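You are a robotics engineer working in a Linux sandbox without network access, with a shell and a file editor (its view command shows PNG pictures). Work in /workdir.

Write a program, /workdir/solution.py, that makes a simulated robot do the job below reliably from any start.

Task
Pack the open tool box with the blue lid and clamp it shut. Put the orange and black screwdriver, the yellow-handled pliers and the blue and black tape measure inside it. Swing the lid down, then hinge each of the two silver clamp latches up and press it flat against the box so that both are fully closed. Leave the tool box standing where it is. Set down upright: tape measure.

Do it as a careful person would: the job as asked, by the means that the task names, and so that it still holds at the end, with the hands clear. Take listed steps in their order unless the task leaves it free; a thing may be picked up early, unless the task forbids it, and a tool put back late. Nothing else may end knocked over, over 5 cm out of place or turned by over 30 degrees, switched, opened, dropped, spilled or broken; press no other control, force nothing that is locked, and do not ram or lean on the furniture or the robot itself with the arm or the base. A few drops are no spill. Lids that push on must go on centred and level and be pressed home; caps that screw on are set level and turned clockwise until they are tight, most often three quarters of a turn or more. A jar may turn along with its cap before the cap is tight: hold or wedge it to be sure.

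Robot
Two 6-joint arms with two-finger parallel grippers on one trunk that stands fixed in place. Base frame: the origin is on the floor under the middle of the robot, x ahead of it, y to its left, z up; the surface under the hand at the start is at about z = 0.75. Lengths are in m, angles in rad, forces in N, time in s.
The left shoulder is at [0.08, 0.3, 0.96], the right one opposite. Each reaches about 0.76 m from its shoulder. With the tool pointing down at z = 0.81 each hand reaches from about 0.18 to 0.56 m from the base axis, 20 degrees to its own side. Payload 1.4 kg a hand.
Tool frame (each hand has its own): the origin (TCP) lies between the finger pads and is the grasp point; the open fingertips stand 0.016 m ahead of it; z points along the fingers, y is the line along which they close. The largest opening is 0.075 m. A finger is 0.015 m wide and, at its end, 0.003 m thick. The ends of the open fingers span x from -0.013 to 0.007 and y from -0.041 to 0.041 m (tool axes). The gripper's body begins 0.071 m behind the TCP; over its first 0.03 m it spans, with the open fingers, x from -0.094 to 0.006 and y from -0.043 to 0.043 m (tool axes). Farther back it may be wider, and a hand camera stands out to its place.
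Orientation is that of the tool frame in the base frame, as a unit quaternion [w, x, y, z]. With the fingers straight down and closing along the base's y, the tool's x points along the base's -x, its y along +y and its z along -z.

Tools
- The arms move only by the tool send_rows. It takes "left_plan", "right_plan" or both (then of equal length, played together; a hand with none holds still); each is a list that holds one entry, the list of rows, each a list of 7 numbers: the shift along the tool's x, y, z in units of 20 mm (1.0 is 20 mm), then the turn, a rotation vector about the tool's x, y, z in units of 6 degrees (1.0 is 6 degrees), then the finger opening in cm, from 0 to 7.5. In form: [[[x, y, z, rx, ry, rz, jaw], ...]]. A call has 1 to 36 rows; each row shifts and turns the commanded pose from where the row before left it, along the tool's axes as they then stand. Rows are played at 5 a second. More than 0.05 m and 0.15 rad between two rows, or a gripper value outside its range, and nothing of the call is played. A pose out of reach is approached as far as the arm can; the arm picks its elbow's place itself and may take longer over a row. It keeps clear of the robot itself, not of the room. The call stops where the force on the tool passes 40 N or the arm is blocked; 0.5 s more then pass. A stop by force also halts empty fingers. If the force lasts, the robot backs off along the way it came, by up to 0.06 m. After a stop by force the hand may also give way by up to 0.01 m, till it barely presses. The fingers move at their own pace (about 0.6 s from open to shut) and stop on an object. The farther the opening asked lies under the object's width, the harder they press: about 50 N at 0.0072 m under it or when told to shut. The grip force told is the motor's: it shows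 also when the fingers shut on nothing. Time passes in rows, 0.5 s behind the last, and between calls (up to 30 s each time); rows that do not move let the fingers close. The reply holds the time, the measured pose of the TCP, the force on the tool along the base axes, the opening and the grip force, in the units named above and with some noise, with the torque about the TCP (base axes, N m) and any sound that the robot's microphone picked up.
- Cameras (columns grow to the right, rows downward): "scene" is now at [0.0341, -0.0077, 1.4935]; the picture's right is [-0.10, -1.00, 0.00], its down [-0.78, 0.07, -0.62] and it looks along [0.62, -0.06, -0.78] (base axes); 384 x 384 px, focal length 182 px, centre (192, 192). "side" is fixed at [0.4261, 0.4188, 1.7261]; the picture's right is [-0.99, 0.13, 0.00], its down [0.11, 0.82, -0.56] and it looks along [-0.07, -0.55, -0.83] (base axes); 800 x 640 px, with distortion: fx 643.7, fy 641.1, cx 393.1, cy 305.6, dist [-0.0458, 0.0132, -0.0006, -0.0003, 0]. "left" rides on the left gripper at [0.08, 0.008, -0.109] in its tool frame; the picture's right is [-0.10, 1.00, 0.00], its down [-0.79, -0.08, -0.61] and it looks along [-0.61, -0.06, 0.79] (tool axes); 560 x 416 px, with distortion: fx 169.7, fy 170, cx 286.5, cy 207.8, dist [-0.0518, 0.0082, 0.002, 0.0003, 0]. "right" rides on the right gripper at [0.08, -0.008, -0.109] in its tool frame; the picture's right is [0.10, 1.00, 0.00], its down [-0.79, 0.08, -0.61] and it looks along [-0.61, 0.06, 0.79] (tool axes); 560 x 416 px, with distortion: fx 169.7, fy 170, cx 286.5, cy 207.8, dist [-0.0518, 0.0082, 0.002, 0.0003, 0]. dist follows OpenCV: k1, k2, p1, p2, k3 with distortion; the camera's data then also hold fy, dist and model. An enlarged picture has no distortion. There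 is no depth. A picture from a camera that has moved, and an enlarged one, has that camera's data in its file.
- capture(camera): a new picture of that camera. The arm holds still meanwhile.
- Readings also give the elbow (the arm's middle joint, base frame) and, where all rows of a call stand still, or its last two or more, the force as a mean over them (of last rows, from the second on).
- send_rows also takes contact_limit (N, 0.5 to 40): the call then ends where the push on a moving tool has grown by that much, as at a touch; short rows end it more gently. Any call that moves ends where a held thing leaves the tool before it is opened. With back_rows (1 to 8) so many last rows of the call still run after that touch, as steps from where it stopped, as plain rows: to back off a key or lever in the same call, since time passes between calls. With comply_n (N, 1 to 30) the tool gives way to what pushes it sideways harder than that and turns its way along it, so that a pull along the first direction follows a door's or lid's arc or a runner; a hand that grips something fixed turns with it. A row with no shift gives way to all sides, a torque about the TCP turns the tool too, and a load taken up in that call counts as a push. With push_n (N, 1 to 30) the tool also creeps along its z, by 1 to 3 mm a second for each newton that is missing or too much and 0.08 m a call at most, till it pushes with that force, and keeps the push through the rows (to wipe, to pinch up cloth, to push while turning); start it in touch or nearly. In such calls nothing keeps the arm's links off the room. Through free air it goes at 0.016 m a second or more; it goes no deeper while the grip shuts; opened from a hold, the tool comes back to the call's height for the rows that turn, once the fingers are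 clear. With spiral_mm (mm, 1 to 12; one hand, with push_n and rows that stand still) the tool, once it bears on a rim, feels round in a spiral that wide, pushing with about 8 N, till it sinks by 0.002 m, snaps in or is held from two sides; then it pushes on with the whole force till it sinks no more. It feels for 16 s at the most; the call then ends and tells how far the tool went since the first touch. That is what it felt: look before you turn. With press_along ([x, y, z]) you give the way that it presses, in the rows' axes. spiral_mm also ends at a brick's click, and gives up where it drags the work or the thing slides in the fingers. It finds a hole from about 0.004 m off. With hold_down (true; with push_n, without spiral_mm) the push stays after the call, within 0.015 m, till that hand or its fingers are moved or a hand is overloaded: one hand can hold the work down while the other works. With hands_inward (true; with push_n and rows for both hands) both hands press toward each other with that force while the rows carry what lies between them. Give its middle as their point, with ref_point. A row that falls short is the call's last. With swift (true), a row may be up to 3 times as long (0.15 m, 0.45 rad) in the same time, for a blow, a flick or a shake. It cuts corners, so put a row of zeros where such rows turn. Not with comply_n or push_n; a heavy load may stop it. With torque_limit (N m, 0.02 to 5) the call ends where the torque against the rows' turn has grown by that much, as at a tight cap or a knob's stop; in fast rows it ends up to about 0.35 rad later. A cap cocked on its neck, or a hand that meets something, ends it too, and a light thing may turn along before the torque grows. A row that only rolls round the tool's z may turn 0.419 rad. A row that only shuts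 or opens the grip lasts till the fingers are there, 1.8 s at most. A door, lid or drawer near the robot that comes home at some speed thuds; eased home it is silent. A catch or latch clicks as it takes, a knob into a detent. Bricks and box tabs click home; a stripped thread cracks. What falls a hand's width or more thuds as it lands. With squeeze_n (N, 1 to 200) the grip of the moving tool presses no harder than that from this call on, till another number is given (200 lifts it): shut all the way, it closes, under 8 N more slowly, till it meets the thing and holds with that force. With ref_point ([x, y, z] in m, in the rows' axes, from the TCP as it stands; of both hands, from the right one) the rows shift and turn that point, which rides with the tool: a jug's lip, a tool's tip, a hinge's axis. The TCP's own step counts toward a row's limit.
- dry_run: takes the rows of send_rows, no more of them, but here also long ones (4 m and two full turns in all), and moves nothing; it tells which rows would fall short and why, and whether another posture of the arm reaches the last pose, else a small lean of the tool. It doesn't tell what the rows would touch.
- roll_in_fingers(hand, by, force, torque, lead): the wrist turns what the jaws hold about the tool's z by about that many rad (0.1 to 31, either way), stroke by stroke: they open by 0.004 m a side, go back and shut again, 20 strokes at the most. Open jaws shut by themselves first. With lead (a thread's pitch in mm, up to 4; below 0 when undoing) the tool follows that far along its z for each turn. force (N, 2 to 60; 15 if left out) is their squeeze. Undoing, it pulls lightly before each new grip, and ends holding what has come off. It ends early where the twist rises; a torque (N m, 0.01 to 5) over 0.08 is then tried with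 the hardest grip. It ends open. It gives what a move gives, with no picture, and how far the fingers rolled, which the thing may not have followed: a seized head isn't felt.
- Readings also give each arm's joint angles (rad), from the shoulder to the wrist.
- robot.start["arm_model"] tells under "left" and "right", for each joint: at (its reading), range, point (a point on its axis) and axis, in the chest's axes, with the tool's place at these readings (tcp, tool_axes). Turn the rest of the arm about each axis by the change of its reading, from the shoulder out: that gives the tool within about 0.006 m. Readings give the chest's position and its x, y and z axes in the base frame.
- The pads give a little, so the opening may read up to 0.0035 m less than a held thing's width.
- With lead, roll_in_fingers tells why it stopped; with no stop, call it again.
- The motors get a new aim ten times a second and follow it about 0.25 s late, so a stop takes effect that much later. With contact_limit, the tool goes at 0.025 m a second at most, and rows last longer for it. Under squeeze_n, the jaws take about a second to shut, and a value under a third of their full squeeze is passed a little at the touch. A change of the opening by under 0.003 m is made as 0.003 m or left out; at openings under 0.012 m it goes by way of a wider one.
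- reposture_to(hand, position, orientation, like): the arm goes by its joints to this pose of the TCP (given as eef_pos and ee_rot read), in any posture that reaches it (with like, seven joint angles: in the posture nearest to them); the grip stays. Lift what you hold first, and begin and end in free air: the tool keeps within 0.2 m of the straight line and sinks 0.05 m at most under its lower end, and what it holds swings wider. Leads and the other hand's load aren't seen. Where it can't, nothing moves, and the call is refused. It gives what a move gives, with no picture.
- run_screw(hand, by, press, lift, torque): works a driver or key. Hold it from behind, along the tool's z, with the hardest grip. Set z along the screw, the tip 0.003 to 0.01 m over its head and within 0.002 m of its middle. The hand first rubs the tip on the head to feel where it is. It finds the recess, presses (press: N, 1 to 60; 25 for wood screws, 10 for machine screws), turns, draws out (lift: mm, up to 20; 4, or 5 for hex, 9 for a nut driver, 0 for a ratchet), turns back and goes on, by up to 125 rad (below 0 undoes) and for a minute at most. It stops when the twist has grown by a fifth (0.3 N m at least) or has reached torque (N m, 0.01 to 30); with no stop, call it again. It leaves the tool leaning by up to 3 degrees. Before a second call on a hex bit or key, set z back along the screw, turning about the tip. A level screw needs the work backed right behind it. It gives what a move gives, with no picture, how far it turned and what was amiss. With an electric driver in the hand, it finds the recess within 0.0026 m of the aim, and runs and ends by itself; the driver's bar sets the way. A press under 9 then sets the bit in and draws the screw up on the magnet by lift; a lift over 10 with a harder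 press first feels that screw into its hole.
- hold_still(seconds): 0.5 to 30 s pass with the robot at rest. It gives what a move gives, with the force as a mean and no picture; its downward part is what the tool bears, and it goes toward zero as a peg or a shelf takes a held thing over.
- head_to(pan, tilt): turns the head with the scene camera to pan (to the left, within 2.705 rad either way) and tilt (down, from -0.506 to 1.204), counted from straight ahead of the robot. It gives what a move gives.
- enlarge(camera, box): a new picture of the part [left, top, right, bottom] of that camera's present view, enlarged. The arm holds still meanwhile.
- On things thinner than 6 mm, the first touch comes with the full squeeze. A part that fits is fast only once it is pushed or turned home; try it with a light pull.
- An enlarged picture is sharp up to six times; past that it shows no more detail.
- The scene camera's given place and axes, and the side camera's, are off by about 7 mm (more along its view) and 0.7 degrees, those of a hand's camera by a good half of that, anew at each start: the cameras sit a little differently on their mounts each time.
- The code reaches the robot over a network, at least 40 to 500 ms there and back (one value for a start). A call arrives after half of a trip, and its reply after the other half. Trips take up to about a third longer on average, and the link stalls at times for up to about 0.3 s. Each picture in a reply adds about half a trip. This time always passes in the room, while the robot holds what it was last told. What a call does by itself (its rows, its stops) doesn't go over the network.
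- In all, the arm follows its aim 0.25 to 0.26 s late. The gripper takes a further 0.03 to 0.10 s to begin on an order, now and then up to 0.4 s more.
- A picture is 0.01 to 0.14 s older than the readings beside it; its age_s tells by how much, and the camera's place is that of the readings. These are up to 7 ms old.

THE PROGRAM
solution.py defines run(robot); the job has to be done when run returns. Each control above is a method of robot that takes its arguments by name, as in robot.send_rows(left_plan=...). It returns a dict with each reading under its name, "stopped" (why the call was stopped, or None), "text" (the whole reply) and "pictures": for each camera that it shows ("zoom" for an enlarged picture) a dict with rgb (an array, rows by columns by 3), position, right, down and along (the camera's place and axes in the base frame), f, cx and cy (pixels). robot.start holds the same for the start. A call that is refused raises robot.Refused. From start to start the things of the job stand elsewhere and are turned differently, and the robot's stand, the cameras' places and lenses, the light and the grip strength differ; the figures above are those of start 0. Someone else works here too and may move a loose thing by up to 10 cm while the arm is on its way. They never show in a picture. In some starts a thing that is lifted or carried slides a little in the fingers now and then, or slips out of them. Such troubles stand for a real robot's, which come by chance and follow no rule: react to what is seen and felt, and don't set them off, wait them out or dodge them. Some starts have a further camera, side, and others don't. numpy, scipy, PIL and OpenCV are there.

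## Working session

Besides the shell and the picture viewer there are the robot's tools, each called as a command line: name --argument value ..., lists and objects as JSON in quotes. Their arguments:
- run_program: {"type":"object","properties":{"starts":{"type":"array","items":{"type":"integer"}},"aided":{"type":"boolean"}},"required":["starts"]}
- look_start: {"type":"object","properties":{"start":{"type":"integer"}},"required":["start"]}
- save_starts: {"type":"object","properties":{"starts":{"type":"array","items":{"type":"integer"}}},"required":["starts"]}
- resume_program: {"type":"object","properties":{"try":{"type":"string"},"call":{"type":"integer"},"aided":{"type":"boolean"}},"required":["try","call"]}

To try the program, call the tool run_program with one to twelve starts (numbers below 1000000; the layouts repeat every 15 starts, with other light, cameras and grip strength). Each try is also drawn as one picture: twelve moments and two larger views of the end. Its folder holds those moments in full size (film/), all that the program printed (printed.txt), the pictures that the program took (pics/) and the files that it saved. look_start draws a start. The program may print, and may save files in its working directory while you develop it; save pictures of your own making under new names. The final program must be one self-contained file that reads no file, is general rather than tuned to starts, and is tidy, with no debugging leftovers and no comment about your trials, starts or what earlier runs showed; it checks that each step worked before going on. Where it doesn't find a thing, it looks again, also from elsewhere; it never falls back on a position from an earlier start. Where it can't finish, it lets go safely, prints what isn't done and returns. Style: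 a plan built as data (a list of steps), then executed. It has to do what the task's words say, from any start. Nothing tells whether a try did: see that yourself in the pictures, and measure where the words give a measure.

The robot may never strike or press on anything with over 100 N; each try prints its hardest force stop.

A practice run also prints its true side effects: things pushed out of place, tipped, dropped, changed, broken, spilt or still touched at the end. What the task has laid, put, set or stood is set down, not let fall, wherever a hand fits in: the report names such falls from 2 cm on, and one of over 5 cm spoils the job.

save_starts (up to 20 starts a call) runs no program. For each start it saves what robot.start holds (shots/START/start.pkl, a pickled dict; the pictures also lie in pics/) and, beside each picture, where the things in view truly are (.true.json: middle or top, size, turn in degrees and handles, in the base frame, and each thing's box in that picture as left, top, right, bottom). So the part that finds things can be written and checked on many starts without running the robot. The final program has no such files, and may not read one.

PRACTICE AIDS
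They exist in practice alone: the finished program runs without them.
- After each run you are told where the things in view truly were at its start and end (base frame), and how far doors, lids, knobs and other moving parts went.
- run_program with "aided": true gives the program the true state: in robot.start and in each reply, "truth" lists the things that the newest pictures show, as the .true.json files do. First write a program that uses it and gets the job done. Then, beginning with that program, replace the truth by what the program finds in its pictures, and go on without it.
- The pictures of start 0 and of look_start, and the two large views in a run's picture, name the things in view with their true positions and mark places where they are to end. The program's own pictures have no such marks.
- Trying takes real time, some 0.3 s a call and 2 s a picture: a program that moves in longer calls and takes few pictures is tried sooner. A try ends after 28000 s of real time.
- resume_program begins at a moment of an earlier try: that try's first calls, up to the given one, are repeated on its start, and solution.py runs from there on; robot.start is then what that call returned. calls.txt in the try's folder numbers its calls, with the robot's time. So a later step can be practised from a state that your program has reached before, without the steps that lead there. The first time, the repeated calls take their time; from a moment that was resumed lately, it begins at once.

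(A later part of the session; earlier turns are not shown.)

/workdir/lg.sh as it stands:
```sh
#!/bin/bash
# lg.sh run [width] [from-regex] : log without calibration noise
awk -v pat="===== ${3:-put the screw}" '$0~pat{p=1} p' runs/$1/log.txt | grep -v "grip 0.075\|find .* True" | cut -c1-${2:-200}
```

```bash
cd /workdir && cat parts/70_scene.py parts/80_job.py
```

```text
# ---------------------------------------------------------------------------------------------
# The scene
# ---------------------------------------------------------------------------------------------

CELL = 0.005


def within_reach(points):
    return np.linalg.norm(points[..., :2], axis=-1) < 1.1


class Scene:
    """Where the tool box and the things are. The head's camera, levelled on the box, sets the frame."""

    def __init__(self, robot):
        self.robot = robot
        self.box, self.lid, self.latches = None, LID_OPEN, {-1: LATCH_OPEN, 1: LATCH_OPEN}
        self.bodies, self.chart = {}, None
        self.whole, self.picture, self.window, self.camera_error = None, None, None, np.eye(4)

    def solids(self):
        return tool_box(self.lid, self.latches)

    def box_screens(self):
        return [solid.placed(self.box) for solid in [block(*wall) for wall in WALLS] + self.solids()[1:]]

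    def thing_screens(self):
        return [solid for body in self.bodies.values() for solid in body.solids()]

    def obstacles(self, but=None):
        """The box and the things. To brush a thing that lies flat in the box does no harm."""
        return box_obstacles(self.box, self.lid, self.latches) + [
            obstacle for thing, body in self.bodies.items() if thing is not but
            for obstacle in body_obstacles(body, 0.005 * (self.inside(thing) and not body.shape.boxy))]

    def beyond_walls(self, points):
        """How far points lie outside the box, as seen from above."""
        return Obstacle(self.box, (-BOX_X, BOX_X), (-BOX_Y, BOX_Y), (-1, 1)).distance(points)

    def inside(self, thing):
        return thing in self.bodies and self.beyond_walls(self.bodies[thing].pose[:3, 3]) < 0

    def stowed(self, thing):
        return self.inside(thing) and not self.bodies[thing].shape.fallen

    def resting(self, place):
        """The pose that a thing comes to rest in, on the table or the box's floor, from a pose just above."""
        ground = TABLE + WALL * (self.beyond_walls(place[:3, 3]) < 0)
        return shift(*place[:2, 3], ground) @ turn(Z, heading(place))

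    def chart_table(self):
        """Maps how far each point is from where the table ends or something unknown shows on it."""
        grid = np.moveaxis(np.mgrid[0:1.2:CELL, -0.8:0.8:CELL, TABLE:1], 0, -1)[:, :, 0]
        picture, pixels = self.picture, self.picture.pixels(grid)
        hidden = ~in_sight(picture.eye, grid.reshape(-1, 3), self.box_screens() + self.thing_screens())
        shaded = cv2.dilate(hidden.reshape(grid.shape[:2]).astype(np.uint8), np.ones((7, 7))) > 0
        pale = (picture.read(picture.maps['pale'], pixels) > 0.5) & picture.shows(pixels)
        table = pale | shaded | (self.beyond_walls(grid) < 0.08)
        self.chart = CELL * cv2.distanceTransform(table.astype(np.uint8), cv2.DIST_L2, 5)

    def table_around(self, points):
        return Picture.read(self.chart, (points[..., 1::-1] + [0.8, 0]) / CELL)

    def close_up(self, window):
        window = np.clip(window, 0, self.whole.size).astype(int).ravel().tolist()
        picture = Picture(self.robot.enlarge(camera='scene', box=window)['pictures']['zoom'])
        picture.camera = self.camera_error @ picture.camera
        return picture

    def search_box(self, picture, screens):
        mark = ('blue', carry(lid_frame(self.lid), [0, -BOX_Y, LID_THICK / 2])[0])
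        return best_of(search_picture(picture, self.solids(), mark, TABLE, within_reach, screens), least=4.5)

    def find_box(self, screens):
        """Looks about for the open box, then sets the window on it and levels the camera."""
        pan, tilt = self.robot.start['head pan, tilt']
        for more_pan, more_tilt in ((0, 0), (0.5, -0.1), (-0.5, -0.1)):
            self.robot.head_to(pan=pan + more_pan, tilt=tilt + more_tilt)
            self.whole = Picture(self.robot.capture(camera='scene')['pictures']['scene'])
            if fit := self.search_box(self.whole, screens):
                break
        else:
            raise Trouble('the tool box is nowhere to be seen')
        self.box = fit.pose
        around = self.whole.pixels(carry(self.box @ turn(Z, np.arange(12) * 30 * DEG), [0.45, 0, 0])[:, 0])
        self.window = [around.min(axis=0), around.max(axis=0)]
        self.look(screens)
        slack = [0.01, 0.01, 0.03] + [0.015] * 3
        seen = Fit(self.picture, self.solids(), self.box, slack, screens, self.picture.camera)
        self.camera_error = self.box @ inverse(seen.pose)

    def look(self, screens):
        """Takes a picture, and finds the box in it with the angles of its lid and, once that is shut, its latches."""
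        def fit_box(guess):
            fits = {Fit(self.picture, tool_box(lid, self.latches), guess, ON_TABLE, screens, reach=0.03): lid
                    for lid in np.linspace(0, LID_OPEN, 8)}
            return max(fits.items(), key=credit)

        def credit(fit_and_lid):
            return fit_and_lid[0].support + 0.1 * (fit_and_lid[1] == self.lid)

        self.picture = self.close_up(self.window)
        fit, lid = fit_box(self.box)
        if fit.support < 0.6 and (elsewhere := self.search_box(self.picture, screens)):
            # A shut box looks much the same from behind, but it cannot have turned round.
            half_turn = turn(Z, np.pi * (dot(elsewhere.pose[:3, 0], self.box[:3, 0]) < 0))
            fit, lid = max((fit, lid), fit_box(elsewhere.pose @ half_turn), key=credit)
        if fit.support < 0.3:
            raise Trouble('the tool box does not show clearly')
        self.lid = lid
        box = Fit(self.picture, self.solids(), fit.pose, ON_TABLE, screens, reach=0.01).pose
        self.bodies |= {thing: body.carried(box @ inverse(self.box))
                        for thing, body in self.bodies.items() if self.inside(thing)}
        self.box = box
        if lid == 0:
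            self.latches = {side: self.latch_angle(side) for side in self.latches}

    def latch_angle(self, side):
        picture = self.close_up(self.whole.pixels(carry(self.box, [side * LATCH_X, -0.12, 0.11])) + [[-32], [32]])
        angle = max(np.linspace(0, LATCH_OPEN, 37),
                    key=lambda angle: contrast(picture, LATCH_IN_DETAIL, self.box @ latch_frame(side, angle)))
        return LATCH_OPEN if angle > 80 * DEG else angle

    def follow(self, thing, picture, screens):
        """Finds a thing anew, close to where it is believed to be. Tells whether it is there or out of sight.

        Its height is left a little free, since the hand that looks may hang lower than it reads.
        """
        body = self.bodies[thing]
        guesses = moved(self.resting(body.pose), 0.012 * np.array([0 * X, X, -X, Y, -Y]))
        slack, screens = np.add(ON_TABLE, [0, 0, 0.004, 0, 0, 0]), self.box_screens() + screens
        fits = {best_fit(picture, shape.solids, guesses, slack, screens, reach=0.012): shape
                for shape in thing.shapes if shape.fallen == body.shape.fallen}
        fit = best_of(fits)
        if fit.support > 0.5:
            self.bodies[thing] = Body(fits[fit], fit.pose)
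        return fit.support > 0.5 or not fit.count

    def find(self, thing, picture, screens):
        """Searches a picture for a thing in the box or around it. Tells whether it is there."""
        grounds = ((TABLE + WALL, lambda points: self.beyond_walls(points) < 0),
                   (TABLE, lambda points: np.abs(self.beyond_walls(points) - 0.16) < 0.17))
        screens = self.box_screens() + screens
        fits = {fit: shape for shape in thing.shapes for ground, allowed in grounds
                for fit in search_picture(picture, shape.solids, shape.mark, ground, allowed, screens)}
        expected = self.bodies.pop(thing, None)
        if not best_of(fits, least=2.5):
            return False
        near = {Fit(picture, shape.solids, expected.pose, ON_TABLE, screens): shape
                for shape in thing.shapes if expected and shape.fallen == expected.shape.fallen}
        fits |= near
        # A fallen shape has more outline to match by chance, so it needs more merit to be believed.
        fit = max(fits, key=lambda fit: fit.merit * (1.1 if fit in near else 1) * (0.67 if fits[fit].fallen else 1))
        self.bodies[thing] = Body(fits[fit], fit.pose)
        return True


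# ---------------------------------------------------------------------------------------------
# The job
# ---------------------------------------------------------------------------------------------

class Job:
    """The actions that the plan is made of. Each begins with both arms at rest."""

    def __init__(self, robot):
        self.robot = robot
        self.arms = [Arm(robot, side) for side in ('left', 'right')]
        self.scene = Scene(robot)
        self.placed = set()   # things that a hand has set down where they are
        self.packed = set()   # those of them that have then been seen in the box
        self.pressed = set()  # the latches that have been pressed
        self.setbacks = []    # the arms and grips that have been tried in vain since a thing was last set down

    def screens(self):
        return [screen for arm in self.arms for screen in arm.screens()]

    def sight(self, arm):
        held = arm.load.carried(arm.pose).solids() if arm.load else []
        return arm.sight(self.scene.solids(), self.scene.box, self.scene.thing_screens() + held)

    def travel(self, arm, goal, opening, look):
        """Takes a hand to a goal. It looks before the way gets tight, and again at the goal."""
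        path = route(arm, arm.pose, goal, self.scene, opening, arm.load)
        roomy = arm.room(path, self.scene.obstacles(), opening, arm.load) > 0.03
        split = max(np.nonzero(roomy)[0], default=0) + 1
        arm.move(*path[:split])
        look()
        arm.settle(path[split - 1], tolerance=0.004, rounds=2)
        if split < len(path):
            arm.move(*path[split:], step=0.015)
        arm.settle(goal, tolerance=0.003, rounds=2)
        look()

    def retire(self, arm):
        """Brings a hand, open and empty, to rest."""
        if arm.load:
            arm.put_down()
        if np.linalg.norm(difference(arm.pose, arm.rest)[0]) > 0.05:
            arm.lag[:] = arm.error[:] = 0
            if self.scene.box is None:
                arm.move(moved(arm.pose, 0.1 * Z), arm.rest)
            else:
                try:
                    path = route(arm, arm.pose, arm.rest, self.scene, arm.opening)
                except Trouble:
                    arm.rise()
                    raise
                arm.move(*path)
            arm.grip(WIDE)

    def stand_back(self):
        """Takes the hands out of the way, and a look at the scene."""
        for arm in self.arms:
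            self.retire(arm)
        if self.scene.box is None:
            self.scene.find_box(self.screens())
        self.scene.look(self.screens())
        for thing in THINGS:
            if thing not in self.packed and self.scene.lid > 80 * DEG:
                self.find(thing, self.scene.picture)
        self.scene.chart_table()

    def find(self, thing, picture):
        if self.scene.find(thing, picture, self.screens()) and self.scene.stowed(thing) and thing in self.placed:
            self.packed.add(thing)

    def tour(self, arm, count):
        """Takes a hand to places from which its camera sees the box, and stops at each."""
        scene = self.scene
        for view in plan_views(arm, scene.box, scene.solids(), scene.obstacles(), count):
            arm.move(*route(arm, arm.pose, view, scene, WIDE), step=0.04)
            yield

    def calibrate(self, arm):
        """Shows the box to a hand's camera from several sides. That counts only if the box stays put."""
        scene, box = self.scene, self.scene.box
        arm.calibration = Calibration(arm.kinematics, arm.mount)
        sightings = sum(arm.learn(scene.solids(), box, scene.thing_screens()) for _ in self.tour(arm, 7))
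        self.stand_back()
        arm.calibrated = sightings >= 4 and np.linalg.norm(difference(box, scene.box)[0]) < 0.004

    def seek(self, thing):
        """Looks with the hands' cameras for a thing that the head's does not show."""
        for arm in self.arms:
            for _ in self.tour(arm, 5):
                self.find(thing, self.sight(arm))
                if thing in self.scene.bodies:
                    return self.retire(arm)
            self.retire(arm)
        raise Trouble(f'no camera shows the {thing.name}')

    def pack(self, thing):
        """Takes a thing into the box, or to a place on the table from where it can be taken there."""
        scene = self.scene
        if thing not in scene.bodies:
            self.seek(thing)
        if thing in self.packed:
            return
        later = [other for other in THINGS if other is not thing and not scene.inside(other)]
        try:
            transfer = plan_packing(self.arms, thing, scene, later, self.setbacks, thing not in self.placed)
        except NoRoom:
            # The things in the box then have to be set down anew, in their berths.
            self.placed.clear()
            self.packed.clear()
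            raise
        self.setbacks.append((transfer.arm, transfer.grip))
        origin = self.pick(thing, transfer)
        try:
            self.put(thing, transfer, transfer.release)
        except Trouble:
            if transfer.arm.holds(transfer.grip):
                self.put(thing, transfer, origin)
            raise
        self.setbacks.clear()

    def pick(self, thing, transfer):
        """Grips a thing and lifts it a little. Gives the pose at which the hand could set it down again."""
        grip, arm, bodies = transfer.grip, transfer.arm, self.scene.bodies
        index, planned = bodies[thing].shape.grips.index(grip), bodies[thing].pose @ grip.spot

        def spot():
            return bodies[thing].pose @ bodies[thing].shape.grips[index].spot

        def look():
            there = self.scene.follow(thing, self.sight(arm), arm.screens())
            by, spin = np.linalg.norm(difference(planned, spot()), axis=1)
            if not there or by > 0.03 or spin > 15 * DEG:
                raise Trouble(f'the hand does not find the {thing.name} in the place expected')

        arm.jaw = grip.opening
        self.travel(arm, planned @ grip.above @ transfer.grasp, grip.opening, look)
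        grasp = spot() @ transfer.grasp
        if arm.room(grasp, self.scene.obstacles(thing), grip.opening) < -0.003 - bodies[thing].shape.crowding:
            raise Trouble(f'there is no room for the hand beside the {thing.name}')
        origin = grasp
        if bodies[thing].shape.boxy:
            # To set it down again the hand has to be level, and the hand's body has to stay where it has room.
            level, back = spot() @ inverse(transfer.load.pose @ grip.seat), shift(z=-0.09)
            origin = moved(level, difference(level @ back, grasp @ back)[0] * [1, 1, 0])
            arm.settle(spot() @ grip.above @ transfer.grasp)
            arm.move(grasp, step=0.008)
            arm.settle(grasp)
        else:
            arm.lower(grasp)
        if arm.pose[2, 3] > grasp[2, 3] + 0.008:
            arm.rise()
            raise Trouble(f'the fingers do not get down beside the {thing.name}')
        del bodies[thing]
        self.placed.discard(thing)
        arm.load = transfer.load
        arm.grip(0, force=12, rows=6)
        arm.grip(0)
        if not arm.holds(grip):
            arm.let_go(grip.opening)
            raise Trouble(f'the fingers missed the {thing.name}')
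        arm.move(moved(grasp, HOVER * Z), step=0.008)
        return origin

    def put(self, thing, transfer, release):
        grip, arm = transfer.grip, transfer.arm

        def look():
            self.sight(arm)
            if not arm.holds(grip):
                raise Trouble(f'the fingers have lost the {thing.name}')

        look()
        self.travel(arm, moved(release, HOVER * Z), grip.width, look)
        arm.lower(release)
        if arm.pose[2, 3] > release[2, 3] + 0.028:
            raise Trouble(f'something is in the way of the {thing.name}')
        self.scene.bodies[thing] = Body(arm.load.shape, self.scene.resting(arm.pose @ arm.load.pose))
        self.placed.add(thing)
        arm.let_go(grip.loose)

    @contextmanager
    def at_work(self, arm, entry, opening):
        """Brings an open hand up to the lid or a latch. If the work there goes wrong, it lets go and backs off."""
        arm.jaw = opening
        self.travel(arm, entry, opening, partial(self.sight, arm))
        arm.settle(entry)
        try:
            yield
        except Trouble:
            arm.grip(opening, rows=4)
            arm.move(arm.pose @ shift(z=-0.05), step=0.008)
            raise

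    def shut_lid(self):
        scene = self.scene
        obstacles = [Obstacle(scene.box, (-BOX_X, BOX_X), (-BOX_Y, BOX_Y), (0, RIM - 0.02))]
        arm, sweep = plan_sweep(self.arms, partial(lid_sweep, scene.box, scene.lid),
                                [(end, flip) for end in (-1, 1) for flip in (0, np.pi)],
                                [(0, 45 * DEG), (15 * DEG, 33 * DEG), (0.155, 0.185)], obstacles, WIDE)
        with self.at_work(arm, sweep[0] @ shift(z=-0.05), WIDE):
            arm.move(sweep[0], step=0.01)
            arm.settle(sweep[0], tolerance=0.003, rounds=2)
            arm.move(*sweep[1:-1], step=0.008)
            # Under the lid's weight the hand hangs below its aim, so the last stretch goes by its height.
            for goal in between(sweep[-2], moved(sweep[-1], -0.012 * Z), 0.004, 1):
                arm.move(goal)
                if arm.pose[2, 3] < sweep[-1][2, 3] + 0.002:
                    break
            scene.lid = 0
            away = -unit(goal[:3, 2] * [1, 1, 0])
            arm.move(moved(goal, 0.04 * away), step=0.003)
            arm.move(moved(goal, 0.08 * away + 0.02 * Z), step=0.01)

    def raise_latch(self, side):
        scene, opening = self.scene, 0.064
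        obstacles = [Obstacle(scene.box, (-BOX_X, BOX_X), (0.01 - BOX_Y, BOX_Y), (0, RIM + LID_THICK))]
        arm, sweep = plan_sweep(self.arms, partial(lifting_sweep, scene.box, side, scene.latches[side]),
                                [(0,), (np.pi,)], DEG * np.array([(20, 80), (20, 70), (-10, 10)]), obstacles, opening)
        with self.at_work(arm, sweep[0] @ shift(z=-0.035), opening):
            arm.move(sweep[0], step=0.008)
            arm.settle(sweep[0])
            arm.grip(0, force=6, rows=8)
            if abs(arm.opening - LATCH_WIDTH) > 0.006:
                raise Trouble('the fingers missed the latch')
            for stretch in np.split(sweep[1:], 3):
                arm.move(*stretch, step=0.005)
                arm.settle(stretch[-1], tolerance=0.003, rounds=2)
            scene.latches[side] = LATCH_RAISED
            arm.grip(opening, rows=4)
            arm.move(arm.pose @ shift(z=-0.04), step=0.01)

    def clamp_latch(self, side):
        arm, sweep = plan_sweep(self.arms, partial(clamping_sweep, self.scene.box, side), [(0,), (np.pi,)],
                                [(31 * DEG, 39 * DEG)], [], WIDE)
        with self.at_work(arm, sweep[0], WIDE):
            for goal in sweep[1:]:
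                arm.move(goal, step=0.005)
                arm.settle(goal, tolerance=0.002, rounds=2)
            for force in (8, 14, 20, 26, 33, 40, 50):
                arm.grip(0, force=force, rows=5)
                if arm.opening < 0.05:
                    raise Trouble('the fingers slipped off the latch')
                if 'click' in arm.text:
                    break
            self.pressed.add(side)
            arm.grip(WIDE, rows=4)
            arm.move(*sweep[-2::-1], step=0.008)


@dataclass
class Step:
    title: str
    action: Callable[[], None]
    done: Callable[[], bool]
    attempts: int = 4
    vital: bool = True  # whether the later steps have to wait for it


def build_plan(job):
    scene = job.scene
    plan = [Step('find the tool box', job.stand_back, lambda: scene.box is not None)]
    plan += [Step(f'calibrate the {arm.side} arm', partial(job.calibrate, arm), lambda arm=arm: arm.calibrated, 2)
             for arm in job.arms]
    for thing in THINGS:
        plan += [Step(f'put the {thing.name} in the box', partial(job.pack, thing), partial(scene.stowed, thing), 8),
                 Step(f'set the {thing.name} down there by hand', partial(job.pack, thing),
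                      lambda thing=thing: thing in job.packed, vital=False)]
    plan += [Step('swing the lid down', job.shut_lid, lambda: scene.lid == 0)]
    for side, name in ((-1, 'left'), (1, 'right')):
        plan += [Step(f'hinge the {name} latch up', partial(job.raise_latch, side),
                      lambda side=side: scene.latches[side] < 26 * DEG),
                 Step(f'press the {name} latch flat', partial(job.clamp_latch, side),
                      lambda side=side: side in job.pressed and scene.latches[side] < 6 * DEG)]
    return plan


def carry_out(plan, job):
    """Works at the first step whose check fails, until there is none or a vital one has had its attempts."""
    def attempt(action, title):
        try:
            action()
        except (Trouble, job.robot.Refused) as trouble:
            print(f'While trying to {title}: {trouble}.')
            return False
        return True

    while (due := [step for step in plan if not step.done() and (step.attempts or step.vital)]) and due[0].attempts:
        due[0].attempts -= 1
        attempt(due[0].action, due[0].title)
        if not any(attempt(job.stand_back, 'stand back') for _ in range(3)):
            break


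def run(robot):
    job = Job(robot)
    plan = build_plan(job)
    carry_out(plan, job)
    left = [step.title for step in plan if not step.done()]
    print(f'Not done: {"; ".join(left)}.' if left else 'The tool box is packed and clamped shut.')
```

```bash
cd /workdir && cat parts/40_reach.py parts/50_arm.py
```

```text
# ---------------------------------------------------------------------------------------------
# Reach and clearance
# ---------------------------------------------------------------------------------------------

DOWN = facing(np.zeros(3), -Z, -X)


class Kinematics:
    """Closed-form inverse kinematics of one arm, with its sizes taken from the robot's own model."""

    def __init__(self, model, chest):
        points, axes = np.array(model['point']) + chest, np.array(model['axis'])
        tool = facing(np.array(model['tcp']) + chest, *np.array(model['tool_axes'])[[2, 0]])
        wrist = points[6] + axes[6] * dot(points[5] - points[6], axes[6])
        joints = [0, 1, 3, 4, 5, 6]
        self.base = np.append(points[0, :2], points[1, 2])
        self.shoulder = np.linalg.norm(points[1] - self.base)
        self.upper, self.fore, self.link = np.linalg.norm(np.diff([*points[[1, 3, 4]], wrist], axis=0), axis=1)
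        self.wrist = carry(inverse(tool), wrist)[0]
        self.signs = np.round([axes[0, 2], -1, -1, -1, axes[5, 0], -axes[6, 2]])
        self.zeros = np.array(model['at'])[joints] - self.signs * self.solve(tool)[0]
        self.low, self.high = np.array(model['range'])[joints].T
        self.points, self.axes, self.home = points[joints], axes[joints], np.array(model['at'])[joints]

    def solve(self, tool):
        """The joints' angles, the reach to spare, and the places of elbow, forearm's end and wrist motor."""
        wrist, z = carry(tool, self.wrist)[..., 0, :], tool[..., :3, 2]
        out = unit((wrist - self.base) * [1, 1, 0])
        across = np.cross(Z, out)
        link = unit(z - dot(z, across)[..., None] * across)
        shoulder, end = self.base + self.shoulder * out, wrist - self.link * link
        far, high = dot(end - shoulder, out), (end - shoulder)[..., 2]
        span = np.hypot(far, high)
        bend = (self.upper ** 2 + span ** 2 - self.fore ** 2) / (2 * self.upper * span)
        upper = np.arctan2(high, far) + np.arccos(np.clip(bend, -1, 1))
        fore = np.arctan2(high - self.upper * np.sin(upper), far - self.upper * np.cos(upper))
        back = np.cross(across, link)
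        angles = np.stack([np.arctan2(out[..., 1], out[..., 0]), upper, wrap(fore - upper),
                           wrap(np.arctan2(link[..., 2], dot(link, out)) - fore),
                           np.arcsin(np.clip(dot(z, across), -1, 1)),
                           np.arctan2(dot(np.cross(z, back), tool[..., :3, 0]), dot(back, tool[..., :3, 0]))], -1)
        elbow = shoulder + self.upper * (np.cos(upper)[..., None] * out + np.sin(upper)[..., None] * Z)
        return angles, self.upper + self.fore - span, np.stack([elbow, end, wrist - 0.07 * back], axis=-2)

    def joints(self, tool):
        return self.zeros + self.signs * self.solve(tool)[0]

    def margin(self, tool, offsets):
        """The room to the nearest joint limit in rad, with 0.1 m of spare reach counting as about 1 rad."""
        angles, spare, _ = self.solve(tool)
        angles = self.zeros + self.signs * angles + offsets
        return np.minimum(np.minimum(angles - self.low, self.high - angles).min(axis=-1), 10 * spare - 0.06)

    def bent(self, tool, offsets):
        """Where the tool gets to from a pose when the joints turn on by the offsets."""
        turns = self.joints(tool) - self.home
        steps = [pose(self.points) @ pose(np.zeros(3), rotation(self.axes * angles[:, None])) @ pose(-self.points)
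                 for angles in (turns + offsets, turns)]
        return np.linalg.multi_dot(steps[0]) @ inverse(np.linalg.multi_dot(steps[1])) @ tool

    def balls(self, tool, opening):
        """Centres and radii of balls that cover the hand and the forearm."""
        hand = hand_balls(opening)
        mix = np.array([[0.75, 0.25, 0], [0.5, 0.5, 0], [0.25, 0.75, 0], [0, 1, 0], [0, 0, 1]])
        centres = np.concatenate([carry(tool, hand[:, :3]), mix @ self.solve(tool)[2]], axis=-2)
        return centres, np.append(hand[:, 3], [0.045, 0.045, 0.045, 0.05, 0.045])


def hand_balls(opening):
    """Rows of (x, y, z, radius) in the tool frame; the bulky parts include a margin."""
    finger = [(0.003 - 0.001 * k, opening / 2 + radius - 0.001, z, radius, 0.003 + slant)
              for k, (z, radius, slant) in enumerate([(0.013, 0.0025, 0), (0.005, 0.0035, 0.007),
                                                      (-0.005, 0.0055, 0.015), (-0.018, 0.008, 0.025),
                                                      (-0.035, 0.011, 0.042), (-0.058, 0.015, 0.072)])]
    fingers_ = [(x, side * y, z, radius) for side in (-1, 1) for front, y, z, radius, slant in finger
                for x in np.linspace(front, -slant, 2 + int(slant / 0.022))]
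    body = [(x, y, -0.083, 0.027) for x in (-0.012, -0.044, -0.076) for y in (-0.028, 0, 0.028)]
    rest = [(-0.044, 0, -0.12, 0.04), (-0.044, 0, -0.166, 0.045), (0.015, 0, -0.125, 0.02),
            (0.05, 0, -0.125, 0.02), (0.088, 0, -0.117, 0.03)]
    return np.array(fingers_ + body + rest)


class Obstacle:
    """A cuboid to keep clear of."""

    def __init__(self, frame, xs, ys, zs):
        low, high = np.array([xs, ys, zs]).T
        self.inward, self.half = inverse(frame @ pose((low + high) / 2)), (high - low) / 2

    def distance(self, points):
        beyond = np.abs(self.inward[:3, :3] @ points.reshape(-1, 3).T + self.inward[:3, 3:]) - self.half[:, None]
        distance = np.sqrt(np.sum(np.maximum(beyond, 0) ** 2, axis=0)) + np.minimum(beyond.max(axis=0), 0)
        return distance.reshape(points.shape[:-1])


PLATFORM = (-0.07, 0.17), (-0.42, 0.42), (0.815, 0.89)


def box_obstacles(box, lid, latches):
    return [Obstacle(box, *wall) for wall in WALLS] + [
        Obstacle(box @ lid_frame(lid), (-BOX_X, BOX_X), (-0.202, 0), (0, LID_THICK)),
        Obstacle(box @ lid_frame(lid), (-0.07, 0.07), (-0.112, -0.092), (0, 0.085))] + [
        Obstacle(box @ latch_frame(side, angle), (-0.025, 0.025), (-0.023, 0.004), (-0.005, 0.052))
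        for side, angle in latches.items()]


def bounding(frame, points, give=0.0):
    return Obstacle(frame, *zip(points.min(axis=0) + give, points.max(axis=0) - give))


def body_obstacles(body, give):
    """Cuboids round a thing's coloured parts and round its others, less what it may give way by."""
    groups = [[solid.corners for solid in body.shape.solids if (solid.colour is None) == plain]
              for plain in (False, True)]
    return [bounding(body.pose, np.vstack(group), give) for group in groups if group]


def clearance(centres, radii, obstacles):
    least = np.ones(centres.shape[:-2])
    for obstacle in obstacles:
        least = np.minimum(least, (obstacle.distance(centres) - radii).min(axis=-1))
    return least


# ---------------------------------------------------------------------------------------------
# The arms
# ---------------------------------------------------------------------------------------------

class Trouble(Exception):
    """Something did not go as planned. The step is taken up again from what is seen."""


class Slip(Trouble):
    """What the fingers held has left them."""


class OutOfReach(Trouble):
    """An arm has fallen short of its aim."""


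class NoRoom(Trouble):
    """What lies in the box leaves no place for another thing."""


class Calibration:
    """What an arm's readings don't tell: how its base is shifted, its joints are offset and its camera sits."""

    SPREAD = np.array([0.018, 0.018, 0.007] + [0.02, 0.025, 0.025, 0.05, 0.035, 0.07] + [0.004] * 3 + [0.005] * 3)

    def __init__(self, kinematics, mount):
        self.kinematics, self.nominal_mount, self.views = kinematics, mount, []
        self.adopt(np.zeros(15))

    def adopt(self, amounts):
        self.amounts = amounts
        self.base, self.offsets, by, spin = np.split(amounts * self.SPREAD, [3, 9, 12])
        self.mount = nudged(self.nominal_mount, by, spin)

    def true(self, reading):
        return moved(self.kinematics.bent(reading, self.offsets), self.base)

    def read(self, tool):
        return self.kinematics.bent(moved(tool, -self.base), -self.offsets)

    def add(self, fit, reading=None, frame=np.eye(4)):
        """Learns from the fit of a model of known frame; without a reading, the model is part of the hand."""
        self.views.append((fit, reading, frame))
        self.adopt(least_squares(self.misses, self.amounts, loss='soft_l1', ftol=1e-4).x)

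    def misses(self, amounts):
        self.adopt(amounts)
        misses = [amounts]
        for fit, reading, frame in self.views:
            camera = self.mount if reading is None else self.true(reading) @ self.mount
            miss = fit.misses(fit.picture.camera @ inverse(camera) @ frame)
            trust = fit.clarity * (np.abs(fit.misses(fit.pose)) < 2)
            misses.append(miss * np.sqrt(trust * 25 / fit.count))
        return np.concatenate(misses)


class Arm:
    """One arm with its camera. Poses given to it are true ones: it allows for the error of its readings."""

    def __init__(self, robot, side):
        start = robot.start
        self.robot, self.side = robot, side
        self.kinematics = Kinematics(start['arm_model'][side], np.array(start['chest position']))
        self.take(start)
        self.aim, self.jaw = self.reading, WIDE
        self.error, self.lag = np.zeros((2, 3)), np.zeros((2, 3))
        self.mount = inverse(self.reading) @ Picture(start['pictures'][side]).camera
        self.calibration, self.calibrated = Calibration(self.kinematics, self.mount), False
        self.load = None
        outward = np.sign(self.kinematics.base[1])
        self.rest = pose(self.kinematics.base + [0.29, 0.09 * outward, 0.04]) @ turn(Y, -15 * DEG) @ DOWN
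        centres, radii = self.kinematics.balls(self.rest, WIDE)
        twin = centres * [1, -1, 1]
        self.twin = bounding(np.eye(4), np.vstack([twin - radii[:, None], twin + radii[:, None]]))

    def take(self, reply):
        w, x, y, z = reply[self.side + '_ee_rot']
        self.reading = pose(reply[self.side + '_eef_pos'], Rotation.from_quat([x, y, z, w]).as_matrix())
        self.opening, self.text = float(reply[self.side + '_opening']), reply.get('text', '')
        self.force = np.array(reply[self.side + '_ft_force'])

    @property
    def pose(self):
        return nudged(self.calibration.true(self.reading), *self.error)

    @property
    def body(self):
        """The other arm at rest and the robot's platform: where it is, and where the arm's own guard takes it to be."""
        beside = shift(0.25, self.kinematics.base[1] / 2, 0.8) @ DOWN
        drift = difference(beside, self.calibration.true(beside))[0]
        return [self.twin] + [Obstacle(pose(by), *PLATFORM) for by in (self.calibration.base - 0.01 * X, drift)]

    def as_read(self, tool):
        return self.calibration.read(nudged(tool, *-self.error))

    def margin(self, tool):
        return self.kinematics.margin(moved(tool, -self.calibration.base), -self.calibration.offsets)

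    def room(self, tool, obstacles, opening, load=None, ground=TABLE):
        """The least distance from the arm and a load to the robot, the obstacles and the ground.

        The fingertips may touch the ground.
        """
        centres, radii = self.kinematics.balls(tool, opening)
        tips = radii < 0.009
        if load:
            more_centres, more_radii = load.carried(tool).balls()
            centres, radii = np.concatenate([centres, more_centres], axis=-2), np.append(radii, more_radii)
            tips = np.append(tips, more_radii < 0)
        above = np.where(tips, 1, centres[..., 2] - radii - ground + 0.01).min(axis=-1)
        doubt = 0 if self.calibrated else 0.02
        return np.minimum(above, clearance(centres, radii, obstacles + self.body)) - doubt

    def rating(self, tool, obstacles, opening, ample=0.015, crowding=0):
        """1 or more where a pose has ample reach and room, below 0 where it cannot be taken."""
        rating = self.margin(tool) / 0.25
        near = rating > -0.5
        rating[near] = np.minimum(rating[near], (self.room(tool[near], obstacles, opening) + crowding) / ample)
        return rating

    def play(self, aims, **options):
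        """Sends one row for each commanded pose."""
        heard = ''
        for first in range(0, len(aims), 36):
            chunk = np.array([self.aim, *aims[first:first + 36]])
            by, spin = (np.einsum('ni,nij->nj', step, chunk[:-1, :3, :3])
                        for step in difference(chunk[:-1], chunk[1:]))
            rows = np.column_stack([by / 0.02, spin / (6 * DEG), np.full(len(by), min(100 * self.jaw, 7.5))])
            reply = self.robot.send_rows(**{self.side + '_plan': [rows.tolist()]}, **options)
            self.take(reply)
            heard += self.text
            if reply['stopped'] or 'out of reach' in self.text:
                self.aim, self.lag = self.reading, np.zeros((2, 3))
                if 'left the tool' in self.text:
                    raise Slip(f'the {self.side} hand lost what it held')
                if 'out of reach' in self.text:
                    raise OutOfReach(f'the {self.side} arm fell short of its aim')
                raise Trouble(f'the {self.side} arm stopped: {reply["stopped"]}')
            self.aim = chunk[-1]
        self.text = heard

    def move(self, *goals, step=0.03):
        """Goes through the goals in straight lines, by at most a step in each row."""
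        aims = [self.aim]
        for goal in goals:
            aims.extend(between(aims[-1], nudged(self.as_read(goal), *self.lag), step, min(0.13, 8 * step)))
        self.play(aims[1:])

    def settle(self, goal, tolerance=0.0015, rounds=4, weights=(1, 1, 1)):
        """Aims beyond the goal until the soft joints have really brought the hand there."""
        for _ in range(rounds):
            by, spin = difference(self.pose, goal)
            by = by * weights
            if np.linalg.norm(by) < tolerance and np.linalg.norm(spin) < 10 * tolerance:
                break
            self.lag = np.clip(self.lag + 0.9 * np.array([by, spin]), [[-0.03], [-0.15]], [[0.03], [0.15]])
            self.move(goal, step=0.02)

    def lower(self, goal, above=0.02):
        """Goes straight down toward a pose, and on, until the hand or its load rests on something."""
        self.settle(moved(goal, above * Z), weights=(1, 1, 0))
        heights, forces = [self.pose[2, 3]], [self.force[2]]
        for height in np.arange(above - 0.006, -0.035, -0.006):
            aim = moved(goal, height * Z)
            self.move(aim)
            heights.append(self.pose[2, 3])
            forces.append(self.force[2])
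            stalls = len(heights) > 4 and heights[-3] - heights[-1] < 0.004
            presses = len(heights) > 2 and heights[-2] - heights[-1] < 0.004 and forces[-1] > min(forces[1:]) + 7
            if stalls or presses:
                self.move(moved(aim, 0.005 * Z))
                return
            if heights[-1] > goal[2, 3] + 0.003:
                self.lag[:, :2] += 0.6 * np.array(difference(self.pose, aim))[:, :2]
        raise Trouble(f'the {self.side} hand met nothing to rest on')

    def grip(self, opening, force=200, rows=3):
        """Works the fingers. A thing that shifts as they close is not lost yet: their opening tells."""
        self.jaw = opening
        with suppress(Slip, OutOfReach):
            self.play([self.aim] * rows, squeeze_n=force)

    def holds(self, grip):
        return self.jaw == 0 and abs(self.opening - grip.width) < 0.006

    def let_go(self, opening):
        """Opens the fingers, if there is anything between them, and rises."""
        self.load = None
        if self.opening > 0.005:
            self.grip(opening, rows=4)
        self.rise()

    def rise(self):
        self.move(moved(self.pose, 0.045 * Z), step=0.01)

    def put_down(self):
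        """Sets what is still in the fingers down on whatever lies below."""
        self.grip(0, rows=4)
        if self.opening > 0.005:
            centres, radii = self.load.carried(self.pose).balls()
            height = (centres[:, 2] - radii).min() - TABLE
            self.lower(moved(self.pose, -height * Z), above=height)
        self.let_go(min(self.opening + 0.018, WIDE))

    def look(self):
        """A picture from the hand, with its camera where it is believed to be."""
        picture = Picture(self.robot.capture(camera=self.side)['pictures'][self.side])
        self.reading = picture.camera @ inverse(self.mount)
        picture.camera = self.pose @ self.calibration.mount
        return picture

    def screens(self):
        return hand_screens(self.pose, self.opening)

    def learn(self, solids, frame, screens):
        """Improves the calibration by how the fingers and a thing of known place show. Tells whether that does."""
        picture = self.look()
        about, spins = pose(picture.eye), 4 * DEG * np.vstack([np.zeros(3), np.eye(3), -np.eye(3)])
        guesses = nudged(about, np.zeros(3), spins) @ inverse(about) @ frame
        far = best_fit(picture, solids, guesses, [0.02] * 3 + [0.1] * 3, self.screens() + screens, self.pose, 0.03)
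        near = Fit(picture, fingers(self.opening), self.pose, [0.005] * 3 + [0] * 3, reach=0.01)
        if near.support > 0.7 and near.count > 20:
            self.calibration.add(near)
        shows = far.support > 0.55 and far.count > 50
        if shows:
            self.calibration.add(far, self.reading, frame)
        return shows

    def sight(self, solids, frame, screens):
        """Takes out what error is left in this posture, by how a thing of known place shows. Gives the picture."""
        self.error[:] = 0
        picture = self.look()
        fit = Fit(picture, solids, frame, [0.003] * 3 + [0.006] * 3, self.screens() + screens, self.pose, 0.015)
        if fit.support > 0.5:
            correction = frame @ inverse(fit.pose)
            self.error[:] = difference(self.pose, correction @ self.pose)
            picture.camera = correction @ picture.camera
        elif fit.support < 0.15 and fit.count >= 40 and not self.load:
            raise Trouble(f'the {self.side} hand has lost its bearings')
        return picture
```

```bash
cd /workdir && cp -r parts src/parts_v7 && cat fault.py fault2.py && ./lg.sh 036_start2 170 | head -150
```

```text
# ======================= fault injection (development only) =======================
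import dataclasses as _dc
_TAPE = THINGS[2]
_RS = np.random.default_rng(1)
def _topple(job, in_box):
    scene = job.scene; body = scene.bodies[_TAPE]; grip = body.shape.grips[1]; obst = scene.obstacles(_TAPE)
    for _ in range(30):
        u, v = (_RS.uniform(-0.13, -0.02), _RS.uniform(-0.025, 0.025)) if in_box else (_RS.uniform(-0.22, -0.05), _RS.uniform(-0.25, -0.2))
        s = _RS.choice([-1, 1]); g = _dc.replace(grip, seat=shift(z=.012) @ turn(X, s * 42 * DEG) @ grip.seat)
        yaw = _RS.uniform(-np.pi, np.pi); area = scene.box @ shift(z=WALL * in_box)
        merit = lambda resting: (np.full(len(resting.pose), 1.4), 1.5 * wrap(heading(inverse(area) @ resting.pose) - yaw) ** 2)
        ts = sorted((plan_transfer(_TAPE, body, g, arm, f, (-1, 1), obst, area, [(u - .01, u + .01), (v - .01, v + .01)], merit) for arm in job.arms for f in (0, np.pi)), key=lambda t: t.cost)
        T = first_workable([t for t in ts if t.rating > .3][:1], _TAPE, scene)
        if T: break
    else: raise Trouble('no way to topple')
    T.grip = grip; _D.update(T=T, thing=_TAPE); arm = T.arm; job.pick(_TAPE, T); old = arm.rise
    def push(): arm.move(arm.pose @ shift(z=-.03), step=.015); old()
    arm.rise = push
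    try: job.put(_TAPE, T, T.release)
    finally: del arm.rise
    job.placed.clear(); job.packed.clear(); _log('TOPPLED', _state())
    return arm
def _run(robot):
    global _RS
    _RS = np.random.default_rng(int(abs(robot.start['left_ee_rot'][0] + robot.start['right_eef_pos'][0]) * 1e5))
    job = Job(robot); plan = build_plan(job); carry_out(plan[:3], job)
    for in_box in (True,):
        try: _topple(job, in_box)
        except Trouble as e: print('topple:', e)
        job.stand_back()
        steps = [s for s in build_plan(job) if 'tape' in s.title]
        for s in steps: s.attempts = min(s.attempts, 5)
        was = _truth('tape measure')['tilt']; carry_out(steps, job)
        print('RESULT', in_box, was, '->', _truth('tape measure')['tilt'], [(s.attempts, s.done()) for s in steps])
        if not steps[0].done(): break
```

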